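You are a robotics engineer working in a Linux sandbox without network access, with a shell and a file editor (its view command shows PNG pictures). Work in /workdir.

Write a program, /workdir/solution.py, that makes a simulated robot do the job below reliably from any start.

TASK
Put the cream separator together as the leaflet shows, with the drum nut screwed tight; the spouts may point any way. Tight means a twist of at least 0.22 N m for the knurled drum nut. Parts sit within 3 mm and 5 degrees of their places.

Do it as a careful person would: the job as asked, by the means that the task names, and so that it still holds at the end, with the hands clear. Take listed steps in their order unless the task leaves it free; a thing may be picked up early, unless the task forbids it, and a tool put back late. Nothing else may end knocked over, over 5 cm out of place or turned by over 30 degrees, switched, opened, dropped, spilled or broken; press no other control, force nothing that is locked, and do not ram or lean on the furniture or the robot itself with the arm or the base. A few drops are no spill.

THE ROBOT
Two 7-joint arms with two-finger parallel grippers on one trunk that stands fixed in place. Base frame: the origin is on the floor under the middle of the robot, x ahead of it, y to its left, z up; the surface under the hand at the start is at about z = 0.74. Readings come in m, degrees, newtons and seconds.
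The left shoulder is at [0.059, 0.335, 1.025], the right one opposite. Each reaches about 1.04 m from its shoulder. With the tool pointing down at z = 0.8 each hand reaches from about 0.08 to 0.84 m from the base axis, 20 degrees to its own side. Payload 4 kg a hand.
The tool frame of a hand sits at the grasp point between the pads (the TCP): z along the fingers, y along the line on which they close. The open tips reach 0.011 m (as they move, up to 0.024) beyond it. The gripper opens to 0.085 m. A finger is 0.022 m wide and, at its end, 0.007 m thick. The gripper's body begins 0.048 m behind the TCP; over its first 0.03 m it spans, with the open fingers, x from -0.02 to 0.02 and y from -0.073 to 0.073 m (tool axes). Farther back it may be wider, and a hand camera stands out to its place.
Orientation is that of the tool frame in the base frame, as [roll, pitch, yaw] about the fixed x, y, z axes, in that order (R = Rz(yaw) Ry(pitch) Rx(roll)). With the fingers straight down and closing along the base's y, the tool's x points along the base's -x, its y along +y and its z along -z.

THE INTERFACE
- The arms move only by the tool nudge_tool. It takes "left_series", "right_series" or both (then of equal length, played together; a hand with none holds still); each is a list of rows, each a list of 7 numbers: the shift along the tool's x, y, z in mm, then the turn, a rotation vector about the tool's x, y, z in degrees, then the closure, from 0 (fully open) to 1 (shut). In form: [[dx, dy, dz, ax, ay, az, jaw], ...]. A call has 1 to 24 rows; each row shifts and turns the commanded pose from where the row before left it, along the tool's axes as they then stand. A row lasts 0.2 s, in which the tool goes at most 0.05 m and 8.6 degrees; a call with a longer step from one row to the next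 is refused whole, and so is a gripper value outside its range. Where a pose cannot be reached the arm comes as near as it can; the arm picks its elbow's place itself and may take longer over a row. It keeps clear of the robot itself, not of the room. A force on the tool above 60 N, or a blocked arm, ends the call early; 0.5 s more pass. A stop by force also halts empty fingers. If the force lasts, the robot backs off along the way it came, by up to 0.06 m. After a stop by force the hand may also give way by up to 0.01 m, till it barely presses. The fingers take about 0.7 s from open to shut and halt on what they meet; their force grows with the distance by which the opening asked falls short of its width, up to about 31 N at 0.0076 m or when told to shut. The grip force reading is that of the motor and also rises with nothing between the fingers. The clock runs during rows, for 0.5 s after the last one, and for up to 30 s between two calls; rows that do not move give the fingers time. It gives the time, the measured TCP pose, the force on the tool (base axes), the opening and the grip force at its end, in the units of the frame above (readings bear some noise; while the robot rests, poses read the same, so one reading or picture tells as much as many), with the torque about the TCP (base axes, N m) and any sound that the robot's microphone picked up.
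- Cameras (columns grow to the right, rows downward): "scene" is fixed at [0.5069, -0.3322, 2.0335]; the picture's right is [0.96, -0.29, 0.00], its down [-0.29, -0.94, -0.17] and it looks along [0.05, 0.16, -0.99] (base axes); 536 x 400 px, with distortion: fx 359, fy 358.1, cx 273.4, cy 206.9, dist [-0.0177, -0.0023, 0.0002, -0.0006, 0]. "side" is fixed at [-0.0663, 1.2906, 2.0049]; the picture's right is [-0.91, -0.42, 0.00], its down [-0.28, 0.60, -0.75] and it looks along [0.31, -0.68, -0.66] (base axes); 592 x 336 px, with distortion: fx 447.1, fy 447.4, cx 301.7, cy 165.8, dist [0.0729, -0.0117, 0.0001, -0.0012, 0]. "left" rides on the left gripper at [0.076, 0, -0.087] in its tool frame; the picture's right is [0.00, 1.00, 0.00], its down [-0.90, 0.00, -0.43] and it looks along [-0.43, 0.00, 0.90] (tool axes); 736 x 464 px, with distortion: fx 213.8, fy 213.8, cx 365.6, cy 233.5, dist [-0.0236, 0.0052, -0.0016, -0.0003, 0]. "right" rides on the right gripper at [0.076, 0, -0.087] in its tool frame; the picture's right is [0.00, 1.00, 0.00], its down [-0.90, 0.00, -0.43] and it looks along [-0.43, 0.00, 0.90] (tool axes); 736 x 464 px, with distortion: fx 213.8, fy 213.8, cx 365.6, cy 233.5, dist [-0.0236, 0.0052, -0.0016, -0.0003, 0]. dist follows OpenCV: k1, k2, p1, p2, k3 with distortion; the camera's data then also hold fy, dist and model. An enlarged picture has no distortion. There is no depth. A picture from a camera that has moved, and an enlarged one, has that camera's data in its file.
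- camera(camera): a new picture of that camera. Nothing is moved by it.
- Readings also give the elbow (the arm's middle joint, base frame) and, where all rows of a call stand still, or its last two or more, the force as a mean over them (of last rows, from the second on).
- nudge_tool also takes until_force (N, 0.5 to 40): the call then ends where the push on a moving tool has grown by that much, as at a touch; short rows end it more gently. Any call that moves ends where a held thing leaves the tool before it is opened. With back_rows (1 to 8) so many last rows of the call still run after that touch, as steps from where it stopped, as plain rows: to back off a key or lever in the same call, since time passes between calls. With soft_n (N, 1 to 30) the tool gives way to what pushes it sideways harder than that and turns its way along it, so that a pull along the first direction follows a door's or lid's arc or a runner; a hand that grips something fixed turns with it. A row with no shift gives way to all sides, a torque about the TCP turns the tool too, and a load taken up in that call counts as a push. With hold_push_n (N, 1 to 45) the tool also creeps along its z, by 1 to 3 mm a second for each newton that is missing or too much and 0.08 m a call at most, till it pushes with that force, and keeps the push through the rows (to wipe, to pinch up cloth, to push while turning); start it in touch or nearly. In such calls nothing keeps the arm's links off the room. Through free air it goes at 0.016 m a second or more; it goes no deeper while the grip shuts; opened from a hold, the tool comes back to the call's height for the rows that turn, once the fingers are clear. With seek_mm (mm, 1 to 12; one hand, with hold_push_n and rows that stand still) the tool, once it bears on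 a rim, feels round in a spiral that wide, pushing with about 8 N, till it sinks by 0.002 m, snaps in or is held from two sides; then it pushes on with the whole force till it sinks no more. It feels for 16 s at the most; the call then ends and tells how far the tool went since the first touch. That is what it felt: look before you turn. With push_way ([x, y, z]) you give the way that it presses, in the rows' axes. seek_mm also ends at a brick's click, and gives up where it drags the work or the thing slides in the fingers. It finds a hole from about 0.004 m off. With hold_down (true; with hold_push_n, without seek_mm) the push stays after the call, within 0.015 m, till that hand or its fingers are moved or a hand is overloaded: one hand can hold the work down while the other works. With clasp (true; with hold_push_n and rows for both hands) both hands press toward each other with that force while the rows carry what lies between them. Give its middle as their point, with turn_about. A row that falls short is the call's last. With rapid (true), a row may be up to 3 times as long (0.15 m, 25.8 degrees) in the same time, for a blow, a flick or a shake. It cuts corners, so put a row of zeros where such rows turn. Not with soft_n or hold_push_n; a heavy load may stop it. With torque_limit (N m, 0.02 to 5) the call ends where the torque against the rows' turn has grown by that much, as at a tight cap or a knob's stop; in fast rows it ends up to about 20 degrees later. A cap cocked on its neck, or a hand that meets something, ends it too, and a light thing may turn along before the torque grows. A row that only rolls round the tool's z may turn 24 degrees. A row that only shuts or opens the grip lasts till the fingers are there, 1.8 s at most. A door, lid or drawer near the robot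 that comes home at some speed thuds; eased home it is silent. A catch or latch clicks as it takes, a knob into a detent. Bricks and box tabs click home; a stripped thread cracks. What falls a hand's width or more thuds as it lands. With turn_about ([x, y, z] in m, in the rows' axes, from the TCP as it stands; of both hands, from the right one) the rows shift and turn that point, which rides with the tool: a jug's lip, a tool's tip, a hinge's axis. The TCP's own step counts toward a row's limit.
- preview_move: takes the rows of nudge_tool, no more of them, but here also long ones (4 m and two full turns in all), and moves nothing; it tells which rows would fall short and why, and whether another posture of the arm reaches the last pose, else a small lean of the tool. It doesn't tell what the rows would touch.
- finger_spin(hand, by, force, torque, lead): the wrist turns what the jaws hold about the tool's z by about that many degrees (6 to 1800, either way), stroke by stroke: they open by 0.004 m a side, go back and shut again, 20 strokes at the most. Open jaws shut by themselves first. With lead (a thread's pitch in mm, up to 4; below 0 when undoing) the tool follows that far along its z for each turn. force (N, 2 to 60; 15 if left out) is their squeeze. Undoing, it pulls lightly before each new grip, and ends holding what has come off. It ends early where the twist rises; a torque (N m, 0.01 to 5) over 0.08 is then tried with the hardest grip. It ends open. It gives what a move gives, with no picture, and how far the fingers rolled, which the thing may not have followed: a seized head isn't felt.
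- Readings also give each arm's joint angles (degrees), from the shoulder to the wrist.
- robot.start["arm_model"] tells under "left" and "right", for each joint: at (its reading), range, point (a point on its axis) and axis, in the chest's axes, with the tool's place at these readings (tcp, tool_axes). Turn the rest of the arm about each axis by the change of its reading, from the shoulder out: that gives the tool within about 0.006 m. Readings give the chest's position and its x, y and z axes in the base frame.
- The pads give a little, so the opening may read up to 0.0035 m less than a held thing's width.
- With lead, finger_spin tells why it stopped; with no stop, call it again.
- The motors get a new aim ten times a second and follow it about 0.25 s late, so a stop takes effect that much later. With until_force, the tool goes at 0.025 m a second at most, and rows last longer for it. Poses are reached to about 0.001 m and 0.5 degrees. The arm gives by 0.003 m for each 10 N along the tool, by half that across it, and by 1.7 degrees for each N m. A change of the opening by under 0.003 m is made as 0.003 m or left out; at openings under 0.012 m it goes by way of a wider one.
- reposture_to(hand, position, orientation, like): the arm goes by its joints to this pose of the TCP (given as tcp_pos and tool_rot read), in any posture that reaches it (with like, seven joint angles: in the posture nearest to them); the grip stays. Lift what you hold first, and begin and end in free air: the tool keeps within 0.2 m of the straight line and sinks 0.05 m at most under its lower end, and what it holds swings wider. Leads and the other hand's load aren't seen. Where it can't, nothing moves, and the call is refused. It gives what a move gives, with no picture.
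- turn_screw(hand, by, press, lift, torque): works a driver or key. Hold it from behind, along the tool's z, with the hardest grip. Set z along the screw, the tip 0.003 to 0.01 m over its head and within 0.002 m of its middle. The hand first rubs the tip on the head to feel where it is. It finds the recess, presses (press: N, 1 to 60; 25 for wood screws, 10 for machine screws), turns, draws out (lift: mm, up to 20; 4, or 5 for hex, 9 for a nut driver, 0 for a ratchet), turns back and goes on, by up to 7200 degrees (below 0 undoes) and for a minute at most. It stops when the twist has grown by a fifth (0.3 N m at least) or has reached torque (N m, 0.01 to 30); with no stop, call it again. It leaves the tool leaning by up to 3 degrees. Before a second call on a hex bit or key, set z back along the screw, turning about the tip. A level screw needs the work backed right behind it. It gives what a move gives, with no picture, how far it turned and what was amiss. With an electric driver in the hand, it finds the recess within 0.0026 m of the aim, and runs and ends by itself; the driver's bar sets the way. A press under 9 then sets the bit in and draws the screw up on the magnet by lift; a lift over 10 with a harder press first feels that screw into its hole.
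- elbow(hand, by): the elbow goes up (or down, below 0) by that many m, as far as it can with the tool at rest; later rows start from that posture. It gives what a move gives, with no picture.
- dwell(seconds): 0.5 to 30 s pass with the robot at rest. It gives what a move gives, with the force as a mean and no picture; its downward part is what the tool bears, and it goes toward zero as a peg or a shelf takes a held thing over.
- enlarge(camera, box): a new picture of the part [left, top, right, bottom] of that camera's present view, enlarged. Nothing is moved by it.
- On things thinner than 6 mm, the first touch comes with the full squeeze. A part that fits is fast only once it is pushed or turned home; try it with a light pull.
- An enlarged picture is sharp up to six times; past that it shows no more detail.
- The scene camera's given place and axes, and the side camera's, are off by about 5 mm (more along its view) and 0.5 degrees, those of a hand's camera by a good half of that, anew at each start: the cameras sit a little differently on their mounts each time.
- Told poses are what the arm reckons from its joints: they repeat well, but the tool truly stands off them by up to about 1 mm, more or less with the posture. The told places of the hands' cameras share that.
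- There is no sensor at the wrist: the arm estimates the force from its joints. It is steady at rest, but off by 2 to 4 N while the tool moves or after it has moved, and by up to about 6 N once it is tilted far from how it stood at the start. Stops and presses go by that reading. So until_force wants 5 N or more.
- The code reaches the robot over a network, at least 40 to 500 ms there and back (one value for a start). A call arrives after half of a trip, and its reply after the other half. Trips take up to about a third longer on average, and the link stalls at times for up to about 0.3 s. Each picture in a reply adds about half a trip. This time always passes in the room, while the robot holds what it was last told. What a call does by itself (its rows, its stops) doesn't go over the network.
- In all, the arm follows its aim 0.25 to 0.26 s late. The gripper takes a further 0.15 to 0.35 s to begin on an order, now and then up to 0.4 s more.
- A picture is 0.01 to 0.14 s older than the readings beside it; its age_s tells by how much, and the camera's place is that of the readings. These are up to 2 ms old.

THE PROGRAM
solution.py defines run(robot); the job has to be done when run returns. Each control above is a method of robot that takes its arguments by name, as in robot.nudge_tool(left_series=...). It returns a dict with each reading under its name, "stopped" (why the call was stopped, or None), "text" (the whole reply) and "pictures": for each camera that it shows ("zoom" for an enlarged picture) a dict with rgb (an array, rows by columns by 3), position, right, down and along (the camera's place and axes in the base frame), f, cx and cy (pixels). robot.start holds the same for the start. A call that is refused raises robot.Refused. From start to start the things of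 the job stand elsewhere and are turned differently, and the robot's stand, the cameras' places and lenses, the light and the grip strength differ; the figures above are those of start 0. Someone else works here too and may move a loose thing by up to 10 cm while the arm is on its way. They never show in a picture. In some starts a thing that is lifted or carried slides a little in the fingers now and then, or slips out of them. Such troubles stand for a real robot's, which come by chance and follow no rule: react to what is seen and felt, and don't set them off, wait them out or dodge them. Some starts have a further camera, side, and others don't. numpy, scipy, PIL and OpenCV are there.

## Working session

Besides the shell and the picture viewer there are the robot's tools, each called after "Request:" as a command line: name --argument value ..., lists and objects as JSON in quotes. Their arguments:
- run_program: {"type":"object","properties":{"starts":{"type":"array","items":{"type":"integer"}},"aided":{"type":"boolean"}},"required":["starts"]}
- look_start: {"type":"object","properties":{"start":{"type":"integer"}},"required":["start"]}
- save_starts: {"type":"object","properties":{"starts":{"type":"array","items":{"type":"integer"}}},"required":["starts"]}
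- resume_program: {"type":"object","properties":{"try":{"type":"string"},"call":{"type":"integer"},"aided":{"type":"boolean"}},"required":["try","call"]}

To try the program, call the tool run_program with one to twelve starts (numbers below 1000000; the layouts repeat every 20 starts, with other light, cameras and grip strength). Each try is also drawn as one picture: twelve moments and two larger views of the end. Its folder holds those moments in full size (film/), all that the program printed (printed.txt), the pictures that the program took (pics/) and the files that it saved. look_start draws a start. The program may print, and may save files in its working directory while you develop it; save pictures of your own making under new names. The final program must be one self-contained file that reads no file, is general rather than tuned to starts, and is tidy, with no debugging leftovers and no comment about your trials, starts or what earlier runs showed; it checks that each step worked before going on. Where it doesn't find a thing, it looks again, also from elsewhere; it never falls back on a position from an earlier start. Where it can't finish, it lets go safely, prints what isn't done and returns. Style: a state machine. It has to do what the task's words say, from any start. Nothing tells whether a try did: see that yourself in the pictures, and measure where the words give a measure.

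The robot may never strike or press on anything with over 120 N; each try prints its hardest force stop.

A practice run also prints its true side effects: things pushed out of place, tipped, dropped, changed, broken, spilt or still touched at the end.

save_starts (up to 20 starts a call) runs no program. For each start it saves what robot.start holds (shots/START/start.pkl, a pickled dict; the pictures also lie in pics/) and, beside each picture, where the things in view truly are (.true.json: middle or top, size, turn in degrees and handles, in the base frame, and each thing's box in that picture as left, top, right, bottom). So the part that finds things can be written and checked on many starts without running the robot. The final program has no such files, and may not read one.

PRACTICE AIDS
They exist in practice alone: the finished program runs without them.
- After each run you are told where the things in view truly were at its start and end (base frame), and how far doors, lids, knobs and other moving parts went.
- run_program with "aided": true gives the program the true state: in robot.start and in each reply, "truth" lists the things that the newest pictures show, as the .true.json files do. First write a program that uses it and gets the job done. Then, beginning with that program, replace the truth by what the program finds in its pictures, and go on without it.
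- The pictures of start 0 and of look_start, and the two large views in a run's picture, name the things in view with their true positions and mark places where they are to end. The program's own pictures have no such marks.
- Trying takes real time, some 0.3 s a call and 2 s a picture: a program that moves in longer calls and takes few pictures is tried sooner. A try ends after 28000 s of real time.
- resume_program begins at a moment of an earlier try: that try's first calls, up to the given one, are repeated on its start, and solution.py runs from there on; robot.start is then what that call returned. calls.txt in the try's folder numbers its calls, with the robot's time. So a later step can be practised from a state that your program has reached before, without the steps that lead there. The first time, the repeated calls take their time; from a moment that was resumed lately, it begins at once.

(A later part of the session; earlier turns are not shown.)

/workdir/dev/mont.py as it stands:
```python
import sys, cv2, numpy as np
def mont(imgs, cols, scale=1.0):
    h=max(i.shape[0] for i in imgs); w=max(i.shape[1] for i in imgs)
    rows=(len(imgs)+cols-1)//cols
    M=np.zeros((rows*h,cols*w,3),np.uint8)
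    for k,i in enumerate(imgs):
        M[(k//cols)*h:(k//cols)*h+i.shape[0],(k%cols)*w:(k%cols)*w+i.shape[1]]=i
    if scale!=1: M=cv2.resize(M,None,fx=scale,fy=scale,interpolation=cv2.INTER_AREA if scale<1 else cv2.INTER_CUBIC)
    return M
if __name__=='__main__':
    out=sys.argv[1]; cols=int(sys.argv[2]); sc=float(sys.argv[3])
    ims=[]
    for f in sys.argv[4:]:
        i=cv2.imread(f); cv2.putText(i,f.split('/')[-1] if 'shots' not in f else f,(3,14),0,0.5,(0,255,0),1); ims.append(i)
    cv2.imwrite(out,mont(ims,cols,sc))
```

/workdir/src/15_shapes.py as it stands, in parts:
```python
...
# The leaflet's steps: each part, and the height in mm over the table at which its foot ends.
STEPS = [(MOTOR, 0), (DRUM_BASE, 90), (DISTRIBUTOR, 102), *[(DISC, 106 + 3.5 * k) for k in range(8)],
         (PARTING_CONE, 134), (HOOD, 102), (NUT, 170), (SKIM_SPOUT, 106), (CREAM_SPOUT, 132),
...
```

```bash
cd /workdir && cat src/50_job.py dev/hooks.py dev/build.py dev/env.py
```

```text
# ---------------------------------------------------------------- the job

# Camera place, heading and lean of each view of the table.
SURVEY = {
    "left": [(0.5, 0.25, 1.21, 0, 0), (0.62, 0.2, 1.21, 0, 25), (0.5, 0.22, 1.08, -70, 5),
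             (0.46, 0.28, 1.08, 60, 5)],
    "right": [(0.5, -0.52, 1.21, 0, 0), (0.62, -0.52, 1.21, 0, 25), (0.62, -0.15, 1.21, 0, 25),
              (0.5, -0.15, 1.21, 0, 0), (0.52, -0.2, 1.12, 75, 5), (0.52, -0.3, 1.12, -60, 5)],
}
SWEEPS = {DRUM_BASE: 45, NUT: 45}


class State(Enum):
    SURVEY = auto()
    CHOOSE = auto()
    TAKE = auto()
    CARRY = auto()
    FIT = auto()
    CHECK = auto()
    SEARCH = auto()
    FINISH = auto()
    END = auto()


def camera_pose(x, y, z, heading, lean):
    axes = attitude(heading, lean)
    return np.array([x, y, z]) - axes @ CAMERA_PLACE, axes


def surroundings(things, margin=0.008):
    """Points round the visible edges of things, for a picture that takes them all in."""
    points = np.vstack([thing.to_base(thing.shape.probe) for thing in things])
    return np.vstack([points + offset for offset in margin * level(np.arange(0.0, 360.0, 90.0))])


class Job:
    """The state machine: each state is a method that returns the next state."""

    def __init__(self, robot):
        self.robot, self.readings = robot, dict(robot.start)
        self.arms = [Arm(robot, self.readings, side) for side in HANDS]
        self.stack, self.loose, self.fixed, self.pegs = [], [], [], {}
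        self.walls = None
        self.part = self.move = None
        self.failures = 0

    def run(self, state=State.SURVEY):
        while state is not State.END:
            try:
                state = getattr(self, state.name.lower())()
            except (Trouble, self.robot.Refused) as trouble:
                state = self.recover(trouble)

    # ---- what is known of the table

    def things(self, without=()):
        return [t for t in (*self.stack, *self.loose, *self.fixed) if t not in without]

    def terrain(self, without=()):
        return Terrain(self.things(without), self.walls)

    def near(self, thing, without=()):
        """The things that may hide a part of this one."""
        return [t for t in self.things([thing, *without]) if apart(t, thing) < 0.22 and len(t.shape.circles)]

    def seat(self):
        """Where the foot of the next part belongs: on the axis of the part that guides it."""
        shape, height = STEPS[len(self.stack)]
        guide = self.stack[-1]
        if shape in (DISC, PARTING_CONE):
            guide = self.stack[ORDER.index(DISTRIBUTOR)]
        elif shape in (HOOD, NUT):
            guide = self.stack[ORDER.index(DRUM_BASE)]
        elif shape is SKIM_SPOUT:
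            guide = self.stack[0]
        elif shape is BOWL:
            guide = self.stack[ORDER.index(CHAMBER)]
        return np.array([*guide.place[:2], TABLE + height * MM])

    def stack_top(self):
        return max(thing.place[2] + thing.shape.height for thing in self.stack)

    def shift_stack(self, shift):
        for thing in self.stack:
            thing.place[:2] += shift[:2]

    # ---- moving

    def rest_pose(self, arm):
        return np.array([0.33, 0.5 * arm.outward, 1.13]), attitude(30 * arm.outward, 0)

    def travel(self, arm, place, axes, step=0.045):
        """Takes the tool over a pose by a clear way; it ends as low as is clear of everything."""
        waypoints = route(arm, self.terrain(), place, axes)
        stopped = arm.move(*waypoints, step=step)
        if stopped:
            raise Trouble(f"the {arm.side} arm was stopped on its way: {stopped}")
        if abs(arm.swivel()) > 35:
            arm.call("elbow", hand=arm.side, by=0.2)
        distance, angle = arm.miss(*waypoints[-1])
        if distance > 0.004 or angle > 2:
            arm.move(waypoints[-1], step=step)
            distance, angle = arm.miss(*waypoints[-1])
        if distance > 0.006 or angle > 3:
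            raise Trouble(f"the {arm.side} arm fell short")

    def park(self, arm):
        if arm.miss(*self.rest_pose(arm))[0] > 0.05:
            self.travel(arm, *self.rest_pose(arm))

    def make_room_for(self, arm):
        for other in self.arms:
            if other is not arm:
                self.park(other)

    def feel_down(self, arm, place, axes, force=8.0, slow=0.012):
        """Lines the tool up over a pose and lowers it there; tells whether a touch ended that."""
        height = arm.place[2] - place[2]
        lined = (place + max(height - 0.002, 0) * UP, axes)
        close = (place + np.clip(height - 0.002, 0, slow) * UP, axes)
        poses = [*arm.line((arm.place, arm.axes), lined, 0.003, 1.0), *arm.line(lined, close, 0.02),
                 *arm.line(close, (place, axes), 0.002)]
        return arm.play(arm.rows(poses), until_force=force) is not None

    def rise(self, arm, height, step=0.02):
        stopped = arm.move((arm.place + height * UP, arm.axes), step=step)
        if stopped:
            raise Trouble(f"the {arm.side} hand was stopped as it rose: {stopped}")

    # ---- states

    def survey(self):
        """Looks the table over, finds all things, and learns how the hand cameras sit."""
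        left, right = self.arms
        right.repose(*self.rest_pose(right))
        left.repose(*camera_pose(*SURVEY["left"][0]))
        plans = []
        for arm in self.arms:
            for pose in SURVEY[arm.side]:
                arm.move(camera_pose(*pose))
                plans.append(Plan(arm.look()))
            arm.wood = wood_tint([plan for plan in plans if plan.view.arm is arm])
            if arm is left:
                arm.move(self.rest_pose(arm))
        shapes = [shape for shape in dict.fromkeys([*ORDER, STAND]) if shape is not TAP]
        groups = sort_out([seen for plan in plans for shape in shapes for seen in sight_round_things(
            plan, shape, [PEG_SHELF if shape in (DISC, PARTING_CONE) else 0.0])])
        for arm in self.arms:
            calibrate(arm, groups)
        groups += sort_out([seen for plan in plans for seen in sight_taps(plan.view)])
        for group in groups:
            self.enter(group)
        leaflet = next(filter(None, (sight_leaflet(plan.view) for plan in plans[1:])), None)
        if leaflet:
            self.fixed.append(leaflet)
        cloud = np.vstack([thing.to_base(thing.shape.probe) for thing in self.things()])
        self.walls = (cloud[:, 0].max() + 0.02, cloud[:, 1].min() - 0.05)
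        return State.CHOOSE

    def enter(self, group):
        """Notes the thing of a group of sightings."""
        seen, shape = group[0], group[0].thing.shape
        thing = seen.thing
        if shape is not TAP:
            start = Thing(shape, [*thing.place[:2], seen.height])
            thing = Sighting(seen.view, [start], [], spread(4, 4)).thing
        if shape in (SKIM_SPOUT, CREAM_SPOUT):
            thing = max((with_nozzle_found(s.view, s.thing) for s in group), key=lambda pair: pair[1])[0]
            thing.place = np.array([*thing.place[:2], seen.height])
        if shape in (DISC, PARTING_CONE) and thing.place[2] > TABLE + 0.02:
            self.fixed.append(Thing(PEG, [*thing.place[:2], TABLE]))
        {MOTOR: self.stack, STAND: self.fixed}.get(shape, self.loose).append(thing)

    def choose(self):
        """Picks the next part, and the hand and the grip for it."""
        if len(self.stack) == len(STEPS):
            return State.FINISH
        shape = ORDER[len(self.stack)]
        parts = [thing for thing in self.loose if thing.shape is shape]
        if not parts:
            return State.SEARCH
        for part in sorted(parts, key=lambda part: apart(part, self.stack[0])):
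            self.part, self.move = part, self.best_move(part)
            if self.move:
                return State.TAKE
        raise Trouble(f"no hand can bring the {shape.name} to its place")

    def best_move(self, part):
        around = self.things([part])
        nozzles = [Thing(NOZZLES[part.shape], part.place, part.axes)] if part.shape in NOZZLES else []
        terrains = Terrain(around + nozzles, self.walls), Terrain(around, self.walls), self.stack_top()
        moves = [move for arm in self.arms
                 for move in upright_moves(arm, part, self.seat(), terrains, SWEEPS.get(part.shape, 0))]
        for move in moves:
            move.cost += 0.4 * (move.arm.miss(*self.rest_pose(move.arm))[0] < 0.05)
        best = min(moves, key=lambda move: move.cost, default=None)
        return best if best and np.isfinite(best.cost) else None

    def see_part(self, arm, doubt):
        """Measures the part where it rests; tells whether it is still there."""
        view = arm.look(surroundings([self.part]))
        seen = Sighting(view, [self.part], self.near(self.part), doubt)
        if seen.support < 0.62 or seen.count < 30:
            return False
        self.part.place[:2], self.part.axes = seen.thing.place[:2], seen.thing.axes
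        return True

    def take(self):
        """Goes to the part, measures it on the way down, and grips it."""
        arm, part, grip = self.move.arm, self.part, GRIPS[self.part.shape]
        axes = self.move.take

        def grasp():
            return part.place - axes @ self.move.load.place

        self.make_room_for(arm)
        arm.opening = grip.opening
        self.travel(arm, grasp() + 0.03 * UP, axes)
        if not self.see_part(arm, spread(4, 4, 0.5)):
            self.loose.remove(part)
            return State.SEARCH
        if self.feel_down(arm, grasp(), axes, slow=0.0):
            raise Trouble(f"the fingers met something on their way to the {part.shape.name}")
        if not self.see_part(arm, spread(2, 2, 0.5)):
            raise Trouble(f"the {part.shape.name} is not between the fingers")
        if abs((grasp() - arm.place) @ axes[:, 1]) > 0.7 * MM or arm.miss(grasp(), axes)[0] > 2 * MM:
            arm.move((grasp(), axes))
        arm.grip(0.0)
        if abs(arm.width - grip.width) > 0.003:
            raise Trouble(f"the grip on the {part.shape.name} reads {arm.width:.4f} m")
        arm.load = part.seen_from(arm.place, arm.axes)
        self.loose.remove(part)
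        return State.CARRY

    def seated_pose(self, arm, axes):
        """The tool's pose, turned about as `axes`, at which the load stands upright on its seat."""
        axes = swing(axes @ arm.load.axes[:, 2], UP) @ axes
        return self.seat() - axes @ arm.load.place, axes

    def carry(self):
        """Lifts the part and brings it over the separator."""
        arm = self.move.arm
        self.rise(arm, 0.012, step=0.004)
        self.travel(arm, *self.seated_pose(arm, self.move.put), step=0.03)
        return State.FIT

    def measure(self, arm, doubt):
        """Measures the load in the fingers and the separator under it, in one picture."""
        held, grip = arm.held, GRIPS[arm.load.shape]
        if abs(arm.width - grip.width) > 0.003:
            raise Trouble(f"the {held.shape.name} has left the fingers")
        rim = max(self.stack, key=lambda thing: (thing.shape.radius > 0.06, thing.place[2]))
        top = ring(rim.shape.circles[0, 0] + 0.005, rim.shape.height, 24)[0]
        view = arm.look(np.vstack([surroundings([held], 0.005), rim.to_base(top)]))
        pads = arm.place + (tip_reach(arm.width) - 0.008) * arm.axes[:, 2]
        load = Sighting(view, [held], self.stack, doubt * spread(2, 1, 2, 2, 3, 2), pads, arm.axes)
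        if load.support < 0.5:
            raise Trouble(f"the {held.shape.name} is not seen in the fingers")
        arm.load = load.thing.seen_from(arm.place, arm.axes)
        stack = Sighting(view, self.stack, [load.thing], doubt * spread(2.5, 2.5, 0.5))
        if stack.support < 0.5 or stack.count < 25:
            raise Trouble("the separator is not where it was")
        self.shift_stack(stack.thing.place - self.stack[0].place)

    def fit(self):
        """Lines the part up, lowers it onto its seat by touch, and lets it go."""
        arm, grip = self.move.arm, GRIPS[self.part.shape]
        self.measure(arm, 1.5)
        place, axes = self.seated_pose(arm, arm.axes)
        entry = place + (grip.entry + 0.004) * UP
        entry[2] = min(entry[2], arm.place[2] - 0.003)
        if self.feel_down(arm, entry, axes, slow=0.0):
            raise Trouble(f"the {self.part.shape.name} met something over its seat")
        self.measure(arm, 0.7)
        place, axes = self.seated_pose(arm, arm.axes)
        if grip.drop:
            _, rise = burden(arm, self.terrain(), place[None], axes[None], (grip.width + 4 * MM, grip.loose), 0)
            self.feel_down(arm, place + rise[0] * UP, axes, slow=0.0)
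        else:
            self.feel_down(arm, place - 0.005 * UP, axes, slow=0.016)
            if self.part.shape is DRUM_BASE:
                self.find_square(arm, place[2])
            elif self.part.shape is NUT:
                self.screw(arm)
            if arm.place[2] - place[2] > 0.0025:
                raise Trouble(f"the {self.part.shape.name} sticks {arm.place[2] - place[2]:.4f} m over its seat")
        self.part = Thing(self.part.shape, self.seat(), arm.held.axes)
        arm.load = None
        arm.grip(grip.loose)
        return State.CHECK

    def turned(self, arm, angle):
        """The tool's pose after a turn about the separator's axis."""
        rotation, centre = turn(angle * UP), self.seat()
        return centre + rotation @ (arm.place - centre), rotation @ arm.axes

    def find_square(self, arm, seated):
        """Turns the drum base, by steps, till its socket drops over the square drive."""
        for angle in (15, 15, 15, -60, -15, -15, 7.5, 15, 15, 15, 15, 15):
            if arm.place[2] - seated < 0.0025:
                return
            place, axes = self.turned(arm, angle)
            arm.move((arm.place + 0.003 * UP, arm.axes), (place + 0.003 * UP, axes))
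            place, axes = self.seated_pose(arm, axes)
            self.feel_down(arm, place - 0.005 * UP, axes, slow=0.02)

    def screw(self, arm):
        raise Trouble("no screwing yet")

    def check(self):
        """Lifts the hand clear and looks whether the part sits as it should."""
        arm, part = self.move.arm, self.part
        self.rise(arm, 0.035)
        view = arm.look(surroundings([part], 0.04))
        below = Sighting(view, self.stack, [part], spread(1.5, 1.5, 0.5))
        if below.support > 0.5 and below.count > 25:
            self.shift_stack(below.thing.place - self.stack[0].place)
        part.place = self.seat()
        seen = Sighting(view, [part], self.stack, spread(1.5, 1.5, 3, 2, 2), part.place + part.shape.height * UP / 2)
        error = seen.thing.place - part.place
        note(f"check {part.shape.name}: {error / MM} tilt {seen.thing.tilt:.1f} support {seen.support:.2f}")
        if seen.support < 0.5:
            raise Trouble(f"the {part.shape.name} is not seen on its seat")
        part.place[:2] = seen.thing.to_base(part.shape.height * UP)[:2]
        part.axes = swing(part.axes[:, 2], UP) @ part.axes
        self.stack.append(part)
        self.failures = 0
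        return State.CHOOSE

    def search(self):
        raise Trouble("no search yet")

    def finish(self):
        for arm in self.arms:
            self.park(arm)
        return State.END

    def recover(self, trouble):
        note("TROUBLE", trouble)
        return State.END


def run(robot):
    Job(robot).run()


# ======== development hooks ========
import pickle, time, traceback, base64, copy
np.set_printoptions(precision=2, suppress=True, linewidth=200)
_F = open("out.txt", "w"); _J = {}; _LOG = []; _N = [0]
def note(*a):
    j = _J.get("job")
    print("%6.1f #%d" % (j.readings["t"] if j else 0, _J.get("calls", 0)), *a, file=_F); _F.flush()
_print = print
class _Spy:
    def __init__(s, r): s.r = r; s.start = r.start; s.Refused = r.Refused
    def __getattr__(s, n):
        f = getattr(s.r, n)
        def g(**k):
            try: out = f(**k)
            except s.r.Refused as e:
                note("   REFUSED", n, e); raise
            _J["calls"] = _J.get("calls", 0) + 1
            if n not in ("enlarge", "camera"):
                h = k.get("hand") or ("left" if "left_series" in k else "right")
                rows = k.get(h + "_series", [])
                snd = [l for l in out["text"].split("\n") if "sound" in l.lower() or "heard" in l.lower()]
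                print("%6.1f #%d     . %s %s n=%d %s p=%s f=%s tq=%s w=%.1f j=%s %s %s" % (out["t"], _J["calls"], n, h[0], len(rows), {a: b for a, b in k.items() if "series" not in a and a not in ("hand", "position", "orientation")} or "",
                      np.array(out[h + "_tcp_pos"]) * 1000, np.array(out[h + "_wrist_force"]), np.array(out[h + "_torque"]), out[h + "_grip_width"] * 1000,
                      np.round(out[h + "_joint angles"]).astype(int), out["stopped"] or "", snd or ""), file=_F)
                if n in ("finger_spin",): print(out["text"][:600], file=_F)
            return out
        return g
def _pack(t): return (t.shape.name, t.place.copy(), t.axes.copy())
_SH = {s.name: s for s in [*ORDER, STAND, PEG, LEAFLET]}
def _unpack(p): return Thing(_SH[p[0]], p[1], p[2])
_look = Arm.look
def _look2(self, points=None):
    v = _look(self, points); _N[0] += 1; v.number = _J["calls"]; _J["view"] = v; v.drawn = None
    _LOG.append(dict(call=v.number, side=self.side, told=(v.told_place, v.told_axes, v.focal, v.centre), mount=self.mount.copy(), tool=(self.place, self.axes, self.width), seen=[]))
    v.log = _LOG[-1]
    return v
Arm.look = _look2
_init = Sighting.__init__
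def _init2(self, view, things, others, doubt, pivot=None, frame=np.eye(3)):
    _init(self, view, things, others, doubt, pivot, frame)
    if _J.get("state") in ("SURVEY", "SEARCH") or _J.get("quiet"): return
    view.log["seen"].append(dict(state=_J.get("state"), before=[_pack(t) for t in things], after=[_pack(t) for t in self.things], others=[_pack(t) for t in others], support=self.support, doubt=doubt, pivot=pivot, frame=frame))
    note("   see", things[-1].shape.name, len(things), "sup %.2f n %d" % (self.support, self.count), self.total * [1e3, 1e3, 1e3, 1, 1, 1])
Sighting.__init__ = _init2
def _snap(j):
    return dict(stack=[_pack(t) for t in j.stack], loose=[_pack(t) for t in j.loose], fixed=[_pack(t) for t in j.fixed], walls=j.walls, calls=_J.get("calls", 0),
                arms=[(a.mount, a.wood, a.opening, a.load and _pack(a.load)) for a in j.arms], part=j.part and _pack(j.part), part_index=j.loose.index(j.part) if j.part in j.loose else None,
                move=j.move and (j.arms.index(j.move.arm), _pack(j.move.load), j.move.take, j.move.put),
                start={k: j.robot.start[k] for k in ("arm_model", "chest position")}, lens=[{k: a.lens[k] for k in ("f", "cx", "cy")} for a in j.arms])
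_SNAPS = []
def _wrap(name):
    f = getattr(Job, name.lower())
    def g(self):
        _J["state"] = name; _SNAPS.append((name, _snap(self)))
        extra = ""
        if name == "TAKE":
            m = self.move
            extra = "%s at %s %s cost %.2f lean %.0f take %.0f put %.0f" % (self.part.shape.name, self.part.place * 1000, m.arm.side, m.cost, np.degrees(np.arcsin(m.take[2, 0])), wrap(tool_heading(m.take)), wrap(tool_heading(m.put)))
        note("==", name, len(self.stack), extra)
        if STOP and STOP(self, name): return State.END
        t = time.process_time(); out = f(self)
        if name in ("SURVEY", "SEARCH"):
            note("mounts", [a.mount * [1e3, 1e3, 1e3, 1, 1, 1] for a in self.arms], "walls", self.walls, "cpu %.1f" % (time.process_time() - t))
            note("; ".join("%s %s" % (t.shape.name, np.round(t.place * 1000).astype(int)) for t in self.things() if t.shape is not PEG))
        return out
    setattr(Job, name.lower(), g)
STOP = None; RESUME = None
#EXTRA
for _s in State:
    if _s is not State.END: _wrap(_s.name)
def run(robot):
    state = State.SURVEY
    if RESUME:
        name, d = pickle.loads(base64.b64decode(RESUME)); state = State[name]; _J["calls"] = d["calls"]
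        start = dict(robot.start); start.update(d["start"])
        if "left_tcp_pos" not in start: start.update(robot.dwell(seconds=0.5)); _J["calls"] += 1
        start["pictures"] = {h: dict(l, rgb=np.zeros((464, 736, 3), np.uint8)) for h, l in zip(HANDS, d["lens"])}
        spy = _Spy(robot); spy.start = start; j = Job(spy)
        j.stack, j.loose, j.fixed = ([_unpack(p) for p in d[k]] for k in ("stack", "loose", "fixed")); j.walls = d["walls"]
        for a, (m, w, o, l) in zip(j.arms, d["arms"]): a.mount, a.wood, a.opening, a.load = m, w, o, l and _unpack(l)
        j.part = j.loose[d["part_index"]] if d["part_index"] is not None else d["part"] and _unpack(d["part"])
        if d["move"]: j.move = Move(0, j.arms[d["move"][0]], _unpack(d["move"][1]), *d["move"][2:])
    else:
        j = Job(_Spy(robot))
    _J["job"] = j
    try: j.run(state)
    except Exception: note(traceback.format_exc()); _print("CRASH")
    pickle.dump(dict(views=_LOG, snaps=_SNAPS), open("log.pkl", "wb"))
    _print("stack", len(j.stack))
"""build.py [final] [resume=RUNDIR:CALL] [stop=EXPR] [extra=FILE]"""
import sys,glob,pickle,base64
src=''.join(open(f).read() for f in sorted(glob.glob('/workdir/src/[0-8]*.py')))
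opt=dict(a.split('=',1) if '=' in a else (a,1) for a in sys.argv[1:])
if 'final' not in opt:
    h=open('/workdir/dev/hooks.py').read(); ex=''
    if 'stop' in opt: ex+='STOP = lambda j, name: %s\n'%opt['stop']
    if 'resume' in opt:
        d,c=opt['resume'].split(':'); S=pickle.load(open(d+'/log.pkl','rb'))['snaps']
        sn=[s for s in S if s[1]['calls']==int(c)][0]; print('resume in',sn[0],len(sn[1]['stack']))
        ex+='RESUME = %r\n'%base64.b64encode(pickle.dumps(sn))
    if 'extra' in opt: ex+=open(opt['extra']).read()
    src+=h.replace('#EXTRA',ex)
compile(src,'solution.py','exec'); open('/workdir/solution.py','w').write(src); print(len(src.split('\n')),'lines')
import sys,pickle,glob,time,os
sys.path.insert(0,'/workdir/dev')
from mont import mont
for f in sorted(glob.glob('/workdir/src/[0-8]*.py')): exec(compile(open(f).read(),f,'exec'))
np.set_printoptions(precision=4,suppress=True,linewidth=200)
class FakeArm:
    def __init__(s,side,mount=None): s.side=side; s.mount=np.zeros(6) if mount is None else mount
def paint(view,things,others=(),im=None,col=(0,255,0),sc=1):
    if im is None: im=cv2.resize(view.rgb[:,:,::-1],None,fx=sc,fy=sc,interpolation=cv2.INTER_CUBIC).copy()
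    things=[t for t in things if len(t.shape.circles)]
    if things:
        s,e=view.edges(things,others)
        if len(s):
            for u in view.project(s): cv2.circle(im,(int(((u[0]+.5)*sc-.5)*16),int(((u[1]+.5)*sc-.5)*16)),12,col,-1,cv2.LINE_AA,4)
    return im
```

```bash
cd /workdir && python3 dev/build.py 'stop=len(j.stack)>=5' && ls runs | tail
```

```text
1409 lines
005_start10
006_start10
007_start18
007_start2
008_start20
008_start21
008_start23
008_start24
008_start28
008_start35
```

Request:
run_program --starts '[10]'

```text
start 10: the program ran to its end; ended at 186 s after 87 calls; force stops 0; side effects: none; picture: runs/009_start10/film.png
truly, at the start (base frame, m): separator motor base middle [0.629, -0.207, 0.796], turned -95.0 degrees; drum base middle [0.445, -0.035, 0.787], turned -167.0 degrees; brass distributor middle [0.451, -0.217, 0.768], turned -155.0 degrees; cone disc middle [0.457, 0.245, 0.771], turned -79.0 degrees; cone disc middle [0.474, 0.158, 0.771], turned -79.0 degrees; cone disc middle [0.49, 0.072, 0.771], turned -79.0 degrees; cone disc middle [0.544, 0.261, 0.771], turned -79.0 degrees; cone disc middle [0.56, 0.174, 0.771], turned -79.0 degrees; cone disc middle [0.576, 0.088, 0.771], turned -79.0 degrees; cone disc middle [0.63, 0.277, 0.771], turned -79.0 degrees; cone disc middle [0.647, 0.191, 0.771], turned -79.0 degrees; blue parting cone middle [0.663, 0.104, 0.776], turned -79.0 degrees; drum hood middle [0.696, -0.409, 0.774], turned -69.0 degrees; white skim spout middle [0.462, -0.42, 0.756], turned 0.0 degrees; yellow cream spout middle [0.891, -0.319, 0.756], turned 157.0 degrees; float chamber middle [0.663, -0.639, 0.774], turned 65.0 degrees
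truly, at the end (base frame, m): separator motor base middle [0.629, -0.207, 0.796], turned -95.0 degrees; drum base middle [0.629, -0.207, 0.876], turned 178.0 degrees; brass distributor middle [0.629, -0.207, 0.869], turned -154.0 degrees; cone disc middle [0.457, 0.245, 0.771], turned -79.0 degrees; cone disc middle [0.474, 0.158, 0.771], turned -79.0 degrees; cone disc middle [0.629, -0.207, 0.856], turned -76.0 degrees; cone disc middle [0.544, 0.261, 0.771], turned -79.0 degrees; cone disc middle [0.56, 0.174, 0.771], turned -79.0 degrees; cone disc middle [0.629, -0.207, 0.852], turned -80.0 degrees; cone disc middle [0.63, 0.277, 0.771], turned -79.0 degrees; cone disc middle [0.647, 0.191, 0.771], turned -79.0 degrees; blue parting cone middle [0.663, 0.104, 0.776], turned -79.0 degrees; drum hood middle [0.696, -0.409, 0.774], turned -69.0 degrees; white skim spout middle [0.462, -0.42, 0.756], turned 0.0 degrees; yellow cream spout middle [0.891, -0.319, 0.756], turned 157.0 degrees; float chamber middle [0.663, -0.639, 0.774], turned 65.0 degrees
stack 5
```

```bash
cd /workdir && cat runs/009_start10/out.txt | cut -c1-260
```

```text
   0.0 #0 == SURVEY 0 
   7.9 #1     . reposture_to r n=0 {'like': [-31.25500016057822, 0.8545859992596769, 0.0, 90.24895806014167, 6.12552137410847e-17, 88.89645594059864, 1.2550001605782228]} p=[ 330.3 -500.  1130. ] f=[-1.1 -0.3 -0.6] tq=[-0.04 -0.09 -0.12] w=85.1 j=[-39   1  -7 
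  16.8 #2     . reposture_to l n=0 {'like': [13.194814090275392, 8.069564759439151, 0.0, 83.48623356269202, 4.317677160160563e-17, 88.44420167786885, -13.194814090275393]} p=[ 423.5  249.6 1123. ] f=[ 1.9 -0.4 -0.5] tq=[ 0.    0.18 -0.17] w=85.1 j=[ 12   8   0
  17.8 #3     . nudge_tool l n=1  p=[ 424.6  250.7 1123.4] f=[1.  0.  0.7] tq=[-0.05  0.12 -0.17] w=85.1 j=[ 12   8   0  84   0  88 -12]  
  19.9 #5     . nudge_tool l n=4  p=[ 587.7  198.9 1099.7] f=[ 1.5 -0.5 -2.2] tq=[ 0.01 -0.04  0.12] w=85.1 j=[ 18  15  -1  84   9  58 -21]  
  23.1 #7     . nudge_tool l n=10  p=[476.6 284.5 985.4] f=[ 0.5 -0.2  0. ] tq=[-0.01  0.01  0.06] w=85.1 j=[ -7  18 -13  98  -1  63  66]  
  27.7 #9     . nudge_tool l n=17  p=[427.1 220.2 987.7] f=[ 0.1 -0.9 -0.7] tq=[ 0.17 -0.14  0.1 ] w=85.1 j=[ 25  13   5 103   4  63 -82]  
  31.2 #11     . nudge_tool l n=8  p=[ 330.8  499.  1131.3] f=[ 0.  -1.4 -0.2] tq=[ 0.2  -0.04 -0.06] w=85.1 j=[-5  0 27 91  0 89  2]  
  33.5 #12     . nudge_tool r n=4  p=[ 422.9 -520.2 1123.5] f=[-1.   0.4 -1. ] tq=[-0.22  0.08 -0.12] w=85.1 j=[-36  14 -11  77   2  90  26]  
  35.7 #14     . nudge_tool r n=4  p=[ 588.1 -520.  1100.4] f=[-0.9 -0.5 -1.1] tq=[-0.17 -0.04 -0.08] w=85.1 j=[-34  18 -12  80  -6  59  25]  
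  38.8 #16     . nudge_tool r n=9  p=[ 586.  -148.5 1100.1] f=[-0.6  1.4 -0.6] tq=[-0.26  0.15  0.04] w=85.1 j=[ 11  18 -19  81  20  60 -35]  
  41.5 #18     . nudge_tool r n=4  p=[ 424.9 -151.4 1122.9] f=[ 0.9  0.6 -0.2] tq=[-0.23  0.18  0.12] w=85.1 j=[ 10  14 -22  77   5  90 -31]  
  45.5 #20     . nudge_tool r n=10  p=[ 502.7 -265.6 1027.4] f=[-1.5  1.1 -0.1] tq=[-0.23 -0.03 -0.06] w=85.1 j=[-16  22 -30  86   6  72  61]  
  50.1 #22     . nudge_tool r n=17  p=[ 486.  -240.  1027.3] f=[-0.1 -0.6  1.2] tq=[-0.02  0.1   0.03] w=85.1 j=[ 13  18  -3  89   6  72 -78]  
  50.1 #23 mounts [array([-2.76,  0.13,  3.92,  0.11, -0.19, -0.03]), array([ 1.02, -3.06,  0.25, -0.02,  0.13,  0.12])] walls (np.float64(1.076772703192593), np.float64(-0.752009416062259)) cpu 22.1
  50.1 #23 motor base [ 629 -206  740]; skim spout [ 461 -385  740]; cone disc [576  88 763]; cream spout [ 879 -337  740]; cone disc [473 159 763]; parting cone [663 104 763]; cone disc [457 245 763]; cone disc [630 278 763]; cone disc [646 191 763]; distribu
  50.1 #23 == CHOOSE 1 
  50.1 #23 == TAKE 1 drum base at [444.51 -34.09 740.  ] right cost 0.16 lean 0 take 15 put 15
  75.7 #24     . nudge_tool r n=12  p=[445.1 -34.8 868. ] f=[-0.7  0.  -1. ] tq=[-0.08 -0.08 -0.05] w=40.0 j=[ 23  37 -24  93  18  54 -37]  
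  75.7 #25    see drum base 1 sup 0.98 n 125 [-0.21 -0.2   0.74  0.    0.    0.  ]
  79.5 #26     . nudge_tool r n=5 {'until_force': 8.0} p=[443.6 -34.1 810.1] f=[-0.2  1.1  1.2] tq=[-0.31  0.25 -0.01] w=39.5 j=[ 24  42 -21  97  20  45 -39]  
  79.5 #27    see drum base 1 sup 0.98 n 111 [0.2  0.15 0.76 0.   0.   0.  ]
  81.4 #28     . nudge_tool r n=1  p=[443.8 -34.1 810.4] f=[0.2 0.8 1.3] tq=[-0.28  0.28 -0.02] w=16.0 j=[ 24  42 -21  97  20  45 -39]  
  81.4 #28 == CARRY 1 
  82.9 #29     . nudge_tool r n=4  p=[444.3 -33.7 822.2] f=[ 0.3  1.4 -2.5] tq=[-0.29  0.06 -0.19] w=16.0 j=[ 24  41 -22  96  19  46 -39]  
  87.2 #30     . nudge_tool r n=17  p=[ 627.9 -207.9  936.1] f=[-1.9 -0.5 -2.1] tq=[-0.09 -0.09  0.01] w=16.0 j=[  0  44 -25  65  18  74  -9]  
  87.2 #30 == FIT 1 
  87.2 #31    see drum base 1 sup 0.96 n 75 [ 0.17 -1.66 -0.9  -0.14 -0.14  0.49]
  87.2 #31    see motor base 1 sup 0.93 n 114 [-0.27  0.21 -0.23  0.    0.    0.  ]
  89.7 #32     . nudge_tool r n=4 {'until_force': 8.0} p=[ 627.5 -207.   912.6] f=[-0.2 -0.1 -1.9] tq=[-0.01  0.19  0.11] w=16.0 j=[  0  45 -24  68  18  70  -9]  
  89.7 #33    see drum base 1 sup 0.99 n 76 [-0.02  0.59 -0.23  0.19  0.01  0.06]
  89.7 #33    see motor base 1 sup 0.95 n 116 [ 0.07 -0.53 -0.24  0.    0.    0.  ]
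  92.8 #34     . nudge_tool r n=11 {'until_force': 8.0} p=[ 628.  -207.3  904.7] f=[-0.5  0.1  0.7] tq=[ 0.09  0.03 -0.01] w=16.0 j=[  0  45 -24  69  18  69  -9] stopped in row 9 (right hand): the force on the tool changed by as much as was asked; the commande
  94.1 #35     . nudge_tool r n=3  p=[ 627.7 -207.8  907. ] f=[ 0.2  0.3 -1.7] tq=[-0.1  0.1  0. ] w=16.0 j=[ -1  46 -27  68  20  70   4]  
  96.1 #36     . nudge_tool r n=8 {'until_force': 8.0} p=[ 628.5 -207.1  905.6] f=[0.  0.  0.7] tq=[-0.11  0.1  -0.09] w=16.0 j=[ -1  46 -27  68  21  70   4] stopped in row 6 (right hand): the force on the tool changed by as much as was asked; the commanded po
  97.5 #37     . nudge_tool r n=3  p=[ 628.6 -207.2  908.6] f=[-0.4  0.4 -0.4] tq=[-0.28  0.05 -0.05] w=16.0 j=[ -3  47 -30  68  23  71  18]  
  99.6 #38     . nudge_tool r n=9 {'until_force': 8.0} p=[ 628.7 -207.5  905.5] f=[0.  0.  0.7] tq=[-0.08  0.12 -0.04] w=16.0 j=[ -3  47 -30  68  23  71  18] stopped in row 7 (right hand): the force on the tool changed by as much as was asked; the commanded po
 101.0 #39     . nudge_tool r n=3  p=[ 628.4 -207.1  908.4] f=[-0.3 -1.1 -2.7] tq=[ 0.11  0.08 -0.09] w=16.0 j=[ -4  47 -34  68  25  72  32]  
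 103.1 #40     . nudge_tool r n=9 {'until_force': 8.0} p=[ 629.1 -207.3  905.3] f=[-1.6 -0.5 -0.7] tq=[-0.01 -0.03  0.02] w=16.0 j=[ -4  48 -33  68  25  72  32] stopped in row 7 (right hand): the force on the tool changed by as much as was asked; the commanded
 105.6 #41     . nudge_tool r n=9  p=[ 628.2 -208.1  908.5] f=[ 0.4  0.3 -1.8] tq=[-0.24  0.14  0.06] w=16.0 j=[  3  44 -18  68  14  69 -21]  
 108.4 #42     . nudge_tool r n=9 {'until_force': 8.0} p=[ 628.2 -207.   899.4] f=[-1.  -0.1 -0.5] tq=[-0.24 -0.15  0.06] w=16.0 j=[  3  45 -18  69  14  68 -21] stopped in row 9 (right hand): the force on the tool changed by as much as was asked; the commanded
 109.7 #43     . nudge_tool r n=1  p=[ 627.3 -207.   899.3] f=[-0.7 -0.2  1.1] tq=[-0.15 -0.07 -0.05] w=26.0 j=[  3  45 -18  69  14  68 -21]  
 109.7 #43 == CHECK 1 
 110.9 #44     . nudge_tool r n=2  p=[ 627.3 -206.6  934.1] f=[ 1.1 -0.5 -1.3] tq=[ 0.11  0.17 -0.2 ] w=26.0 j=[  3  43 -18  66  13  73 -20]  
 110.9 #45    see motor base 1 sup 0.94 n 120 [0.13 0.34 0.08 0.   0.   0.  ]
 110.9 #45    see drum base 1 sup 0.97 n 117 [ 0.36  0.12  0.33 -0.12 -0.01  0.  ]
 110.9 #45 check drum base: [0.36 0.03 0.33] tilt 0.1 support 0.97
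 110.9 #45 == CHOOSE 2 
 110.9 #45 == TAKE 2 distributor at [ 450.34 -216.48  740.  ] right cost 1.25 lean 0 take 15 put 15
 114.1 #46     . nudge_tool r n=9  p=[ 450.2 -216.2  834.5] f=[ 2.  -1.2 -0.1] tq=[ 0.15  0.25 -0.06] w=43.1 j=[  2  32 -20 111  17  40 -18]  
 114.1 #47    see distributor 1 sup 0.79 n 92 [ 0.35 -0.05  0.67  0.    0.    0.  ]
 117.5 #48     . nudge_tool r n=5 {'until_force': 8.0} p=[ 450.7 -216.3  786.2] f=[ 1.1  0.5 -0.9] tq=[-0.21  0.26  0.06] w=43.1 j=[  3  38 -19 113  22  32 -21]  
 117.5 #49    see distributor 1 sup 0.92 n 99 [0.1  0.03 0.82 0.   0.   0.  ]
 119.8 #50     . nudge_tool r n=1  p=[ 450.6 -216.3  786.5] f=[ 1.1 -0.3 -1.4] tq=[-0.14  0.19 -0.04] w=23.5 j=[  3  38 -19 113  21  33 -21]  
 119.8 #50 == CARRY 2 
 121.5 #51     . nudge_tool r n=4  p=[ 451.2 -216.4  798.3] f=[-0.5  0.1 -2.4] tq=[-0.04  0.08  0.02] w=23.5 j=[  2  36 -20 112  20  35 -20]  
 125.1 #52     . nudge_tool r n=14  p=[ 628.6 -206.7  983. ] f=[-0.5  0.2 -0.7] tq=[-0.2  0.  -0.1] w=23.5 j=[  2  42 -22  59  14  82  -6]  
 125.1 #52 == FIT 2 
 125.1 #53    see distributor 1 sup 0.94 n 60 [-0.12 -0.87 -1.26  0.11  0.29 -0.01]
 125.1 #53    see drum base 2 sup 0.94 n 176 [-0.03  0.16 -0.12  0.    0.    0.  ]
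 127.0 #54     . nudge_tool r n=3 {'until_force': 8.0} p=[ 629.3 -206.5  974.8] f=[-0.5 -0.5 -0.3] tq=[-0.17  0.08  0.02] w=23.5 j=[  2  43 -22  59  14  81  -6]  
 127.0 #55    see distributor 1 sup 0.94 n 60 [-0.04 -0.25  0.25 -0.   -0.17 -0.  ]
 127.0 #55    see drum base 2 sup 0.92 n 169 [-0.17 -0.12 -0.13  0.    0.    0.  ]
 133.2 #56     . nudge_tool r n=14 {'until_force': 8.0} p=[ 629.4 -207.3  887.2] f=[-2.8 -0.6  6.4] tq=[0.02 0.1  0.08] w=23.5 j=[  2  47 -22  68  17  68  -8]  
 135.4 #57     . nudge_tool r n=1  p=[ 629.4 -207.3  887.3] f=[-1.   0.1  0.4] tq=[-0.02  0.02  0.03] w=32.8 j=[  2  47 -21  68  17  68  -8]  
 135.4 #57 == CHECK 2 
 136.6 #58     . nudge_tool r n=2  p=[ 628.8 -207.3  917.7] f=[-0.2  0.5 -0.9] tq=[-0.21  0.06 -0.22] w=32.8 j=[  2  45 -22  66  16  72  -8]  
 136.6 #59    see drum base 2 sup 0.96 n 193 [ 0.24  0.02 -0.12  0.    0.    0.  ]
 136.6 #59    see distributor 1 sup 0.90 n 96 [-0.21 -0.69 -0.87  0.21 -0.18  0.  ]
 136.6 #59 check distributor: [-0.12 -0.59 -0.86] tilt 0.2 support 0.90
 136.6 #59 == CHOOSE 3 
 136.6 #59 == TAKE 3 cone disc at [575.86  88.08 763.  ] right cost 1.55 lean 0 take 25 put 25
 140.2 #60     . nudge_tool r n=11  p=[576.4  88.6 817.4] f=[ 0.1 -1.2  0.5] tq=[-0.1   0.   -0.09] w=72.8 j=[ 32  63 -20  47  19  73 -23]  
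 140.2 #61    see cone disc 1 sup 0.98 n 119 [0.23 0.39 0.52 0.   0.   0.  ]
 143.3 #62     . nudge_tool r n=4 {'until_force': 8.0} p=[575.8  87.9 777. ] f=[0.  0.2 0.6] tq=[-0.07  0.14  0.04] w=72.8 j=[ 32  65 -20  50  19  68 -23]  
 143.3 #63    see cone disc 1 sup 0.91 n 100 [-0.15  0.12  0.2   0.    0.    0.  ]
 146.0 #64     . nudge_tool r n=1  p=[575.6  88.6 777. ] f=[-0.2 -0.8  1.1] tq=[0.08 0.02 0.15] w=56.0 j=[ 32  65 -20  50  19  67 -23]  
 146.0 #64 == CARRY 3 
 147.6 #65     . nudge_tool r n=4  p=[575.8  88.5 790.2] f=[0.7 0.1 0. ] tq=[-0.11  0.3  -0.11] w=56.0 j=[ 32  64 -20  50  19  68 -23]  
 152.0 #66     . nudge_tool r n=18  p=[ 629.2 -206.6  959.4] f=[ 0.   0.4 -0.4] tq=[-0.12  0.01  0.02] w=56.0 j=[  1  43 -24  62  16  78   3]  
 152.0 #66 == FIT 3 
 152.0 #67    see cone disc 1 sup 0.92 n 88 [-0.38 -0.69 -0.14  1.41 -0.16 -0.01]
 152.0 #67    see distributor 3 sup 0.88 n 241 [-0.27  0.02 -0.47  0.    0.    0.  ]
 155.9 #68     . nudge_tool r n=6 {'until_force': 8.0} p=[ 629.7 -207.2  905. ] f=[-1.2  0.5  0.6] tq=[-0.2   0.01  0.05] w=56.0 j=[  1  46 -24  68  19  69   0]  
 155.9 #69    see cone disc 1 sup 0.91 n 74 [ 0.13 -0.43 -0.61 -0.11 -0.29  0.  ]
 155.9 #69    see distributor 3 sup 0.93 n 206 [ 0.06  0.02 -0.13  0.    0.    0.  ]
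 158.6 #70     . nudge_tool r n=4 {'until_force': 8.0} p=[ 628.5 -206.9  878.5] f=[-0.2  0.4  0.2] tq=[-0.12  0.08  0.05] w=56.0 j=[  1  47 -23  71  20  66   0]  
 159.9 #71     . nudge_tool r n=1  p=[ 628.3 -206.9  878.4] f=[-0.3  0.5 -0.7] tq=[-0.12  0.11 -0.04] w=66.9 j=[  1  46 -23  71  20  65   0]  
 159.9 #71 == CHECK 3 
 161.1 #72     . nudge_tool r n=2  p=[ 628.9 -207.5  912.8] f=[ 0.2  0.6 -0.1] tq=[-0.1   0.25  0.01] w=66.9 j=[  1  45 -24  68  19  69   1]  
 161.1 #73    see distributor 3 sup 0.89 n 237 [ 0.08 -0.04 -0.15  0.    0.    0.  ]
 161.1 #73    see cone disc 1 sup 0.98 n 86 [-0.33  0.38 -2.08  0.13 -0.05  0.  ]
 161.1 #73 check cone disc: [-0.32  0.4  -2.08] tilt 0.1 support 0.98
 161.1 #73 == CHOOSE 4 
 161.1 #73 == TAKE 4 cone disc at [489.6   72.32 763.  ] right cost 1.41 lean 0 take 30 put 30
 164.7 #74     . nudge_tool r n=11  p=[489.7  73.5 814.5] f=[ 0.6 -0.8 -0.1] tq=[0.14 0.11 0.04] w=72.8 j=[ 32  53 -22  71  20  60 -26]  
 164.7 #75    see cone disc 1 sup 0.98 n 120 [-0.23 -0.15  0.11  0.    0.    0.  ]
 167.8 #76     . nudge_tool r n=4 {'until_force': 8.0} p=[489.1  72.7 777.1] f=[0.1 0.8 0.1] tq=[-0.12  0.04 -0.03] w=72.8 j=[ 32  56 -21  73  21  55 -27]  
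 167.8 #77    see cone disc 1 sup 0.90 n 99 [0.14 0.08 0.1  0.   0.   0.  ]
 170.3 #78     . nudge_tool r n=1  p=[489.1  72.5 777.3] f=[-0.4 -0.5 -0.7] tq=[ 0.04  0.01 -0.06] w=56.8 j=[ 32  55 -21  74  21  54 -27]  
 170.3 #78 == CARRY 4 
 171.8 #79     . nudge_tool r n=4  p=[489.6  72.1 788.9] f=[-0.2  0.4 -0.7] tq=[-0.13 -0.01 -0.2 ] w=56.8 j=[ 32  54 -22  73  21  56 -27]  
 176.4 #80     . nudge_tool r n=19  p=[ 628.5 -205.2  962.3] f=[ 0.3  1.2 -0.5] tq=[-0.27  0.09 -0.14] w=56.8 j=[  0  43 -26  62  18  78   6]  
 176.4 #80 == FIT 4 
 176.4 #81    see cone disc 1 sup 0.89 n 84 [-0.07 -1.47 -0.51  0.57 -0.11 -0.02]
 176.4 #81    see cone disc 4 sup 0.85 n 273 [ 0.09  0.1  -0.29  0.    0.    0.  ]
 180.3 #82     . nudge_tool r n=6 {'until_force': 8.0} p=[ 629.1 -207.9  909. ] f=[-0.9 -0.4  1.2] tq=[ 0.03  0.05 -0.03] w=56.8 j=[  0  46 -25  68  19  70   6]  
 180.3 #83    see cone disc 1 sup 0.88 n 73 [ 0.32 -0.19 -0.15  0.06 -0.06  0.  ]
 180.3 #83    see cone disc 4 sup 0.85 n 206 [-0.01  0.01  0.    0.    0.    0.  ]
 183.1 #84     . nudge_tool r n=4 {'until_force': 8.0} p=[ 629.1 -207.   878.3] f=[ 0.  -0.4  0.2] tq=[-0.17  0.01  0.08] w=56.8 j=[  0  48 -24  70  20  66   5]  
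 184.5 #85     . nudge_tool r n=1  p=[ 629.1 -207.   878.2] f=[ 0.1 -0.4  0.4] tq=[-0.18  0.02  0.08] w=67.5 j=[  0  48 -24  70  20  66   5]  
 184.5 #85 == CHECK 4 
 185.6 #86     . nudge_tool r n=2  p=[ 629.3 -207.4  913.6] f=[0.2 0.  0.1] tq=[ 0.05  0.22 -0.02] w=67.5 j=[  0  46 -25  67  18  71   6]  
 185.6 #87    see cone disc 4 sup 0.86 n 265 [-0.18  0.08 -0.03  0.    0.    0.  ]
 185.6 #87    see cone disc 1 sup 0.90 n 79 [ 0.11  0.59 -1.55 -0.22 -0.15  0.  ]
 185.6 #87 check cone disc: [ 0.13  0.56 -1.55] tilt 0.1 support 0.90
 185.6 #87 == CHOOSE 5 
```

```bash
cd /workdir && sed -i 's/(DISTRIBUTOR, 102), \*\[(DISC, 106 + 3.5 \* k)/(DISTRIBUTOR, 101.5), *[(DISC, 104 + 3.8 * k)/' src/15_shapes.py && python3 dev/build.py resume=runs/009_start10:87 'stop=len(j.stack)>=13 and name=="FIT"' && tail -3 runs/009_start10/calls.txt | cut -c1-200
```

```text
resume in CHOOSE 5
1410 lines
85 184.5 s nudge_tool
86 185.6 s nudge_tool
87 185.9 s enlarge
```

Request:
resume_program --try "009_start10" --call 87

```text
start 10: the program ran to its end; ended at 370 s after 97 calls; force stops 0; side effects: cs parting is still touched; picture: runs/010_start10/film.png
truly, at the start (base frame, m): separator motor base middle [0.629, -0.207, 0.796], turned -95.0 degrees; drum base middle [0.445, -0.035, 0.787], turned -167.0 degrees; brass distributor middle [0.451, -0.217, 0.768], turned -155.0 degrees; cone disc middle [0.457, 0.245, 0.771], turned -79.0 degrees; cone disc middle [0.474, 0.158, 0.771], turned -79.0 degrees; cone disc middle [0.49, 0.072, 0.771], turned -79.0 degrees; cone disc middle [0.544, 0.261, 0.771], turned -79.0 degrees; cone disc middle [0.56, 0.174, 0.771], turned -79.0 degrees; cone disc middle [0.576, 0.088, 0.771], turned -79.0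 degrees; cone disc middle [0.63, 0.277, 0.771], turned -79.0 degrees; cone disc middle [0.647, 0.191, 0.771], turned -79.0 degrees; blue parting cone middle [0.663, 0.104, 0.776], turned -79.0 degrees; drum hood middle [0.696, -0.409, 0.774], turned -69.0 degrees; white skim spout middle [0.462, -0.42, 0.756], turned 0.0 degrees; yellow cream spout middle [0.891, -0.319, 0.756], turned 157.0 degrees; float chamber middle [0.663, -0.639, 0.774], turned 65.0 degrees
truly, at the end (base frame, m): separator motor base middle [0.629, -0.207, 0.796], turned -95.0 degrees; drum base middle [0.629, -0.207, 0.876], turned 178.0 degrees; brass distributor middle [0.629, -0.207, 0.869], turned -154.0 degrees; cone disc middle [0.629, -0.207, 0.875], turned -88.0 degrees; cone disc middle [0.63, -0.207, 0.864], turned -76.0 degrees; cone disc middle [0.63, -0.207, 0.856], turned -76.0 degrees; cone disc middle [0.629, -0.207, 0.871], turned -88.0 degrees; cone disc middle [0.63, -0.207, 0.86], turned -82.0 degrees; cone disc middle [0.629, -0.207, 0.852], turned -80.0 degrees; cone disc middle [0.629, -0.207, 0.879], turned -81.0 degrees; cone disc middle [0.629, -0.207, 0.868], turned -100.0 degrees; blue parting cone middle [0.663, 0.105, 0.778], turned -80.0 degrees; drum hood middle [0.696, -0.409, 0.774], turned -69.0 degrees; white skim spout middle [0.462, -0.42, 0.756], turned 0.0 degrees; yellow cream spout middle [0.891, -0.319, 0.756], turned 157.0 degrees; float chamber middle [0.663, -0.639, 0.774], turned 65.0 degrees
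stack 11
```

```bash
cd /workdir && grep -v "  \. " runs/010_start10/out.txt | cut -c1-200 | grep -E "check|TROUBLE|TAKE" ; tail -12 runs/010_start10/out.txt | cut -c1-260
```

```text
 185.9 #87 == TAKE 5 cone disc at [559.48 174.55 763.  ] right cost 1.94 lean 10 take 30 put 25
 213.7 #102 check cone disc: [0.32 0.48 0.28] tilt 0.1 support 0.92
 213.7 #102 == TAKE 6 cone disc at [473.21 158.53 763.  ] right cost 1.59 lean 0 take 30 put 30
 242.4 #117 check cone disc: [0.21 0.41 0.33] tilt 0.1 support 0.94
 242.4 #117 == TAKE 7 cone disc at [646.16 191.04 763.  ] right cost 2.02 lean 20 take 55 put 35
 268.9 #131 check cone disc: [-0.4   0.52  0.31] tilt 0.1 support 0.89
 268.9 #131 == TAKE 8 cone disc at [543.25 261.47 763.  ] right cost 1.97 lean 20 take 40 put 30
 299.5 #147 check cone disc: [0.14 0.16 0.64] tilt 0.2 support 0.92
 299.5 #147 == TAKE 9 cone disc at [456.66 244.67 763.  ] right cost 1.18 lean 20 take 40 put 30
 328.6 #163 check cone disc: [ 0.14 -0.03  0.84] tilt 0.1 support 0.86
 328.6 #163 == TAKE 10 cone disc at [629.53 277.58 763.  ] right cost 1.72 lean 30 take 50 put 50
 358.8 #179 check cone disc: [-0.26  0.1   0.48] tilt 0.0 support 0.87
 358.8 #179 == TAKE 11 parting cone at [662.58 104.45 763.  ] right cost 1.07 lean 20 take 25 put 20
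 370.3 #184 TROUBLE the grip on the parting cone reads 0.0521 m
 358.8 #178     . nudge_tool r n=2  p=[ 625.6 -212.   928.3] f=[-0.3  0.  -1.2] tq=[-0.01  0.01 -0.03] w=66.9 j=[-17  33 -26  97 -15  32  59]  
 358.8 #179    see cone disc 10 sup 0.80 n 288 [-0.13  0.01 -0.07  0.    0.    0.  ]
 358.8 #179    see cone disc 1 sup 0.87 n 95 [-0.24  0.09  0.48  0.05  0.2   0.  ]
 358.8 #179 check cone disc: [-0.26  0.1   0.48] tilt 0.0 support 0.87
 358.8 #179 == CHOOSE 11 
 358.8 #179 == TAKE 11 parting cone at [662.58 104.45 763.  ] right cost 1.07 lean 20 take 25 put 20
 363.4 #180     . nudge_tool r n=12  p=[657.8 102.2 824.2] f=[-0.1  0.9 -0.7] tq=[-0.23  0.02 -0.03] w=72.8 j=[42 57 12 60 -8 45 -8]  
 363.4 #181    see parting cone 1 sup 0.84 n 102 [-0.35  0.41  0.31  0.    0.    0.  ]
 367.7 #182     . nudge_tool r n=5 {'until_force': 8.0} p=[657.7 103.6 775.9] f=[-0.8 -0.2  1. ] tq=[-0.07  0.08  0.01] w=72.8 j=[42 61 11 61 -8 40 -8]  
 367.7 #183    see parting cone 1 sup 0.83 n 92 [0.06 0.19 0.62 0.   0.   0.  ]
 370.3 #184     . nudge_tool r n=1  p=[657.5 103.6 776.4] f=[-1.1 -0.5  2.2] tq=[-0.1  -0.01 -0.05] w=52.1 j=[42 61 11 61 -8 39 -8]  
 370.3 #184 TROUBLE the grip on the parting cone reads 0.0521 m
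```

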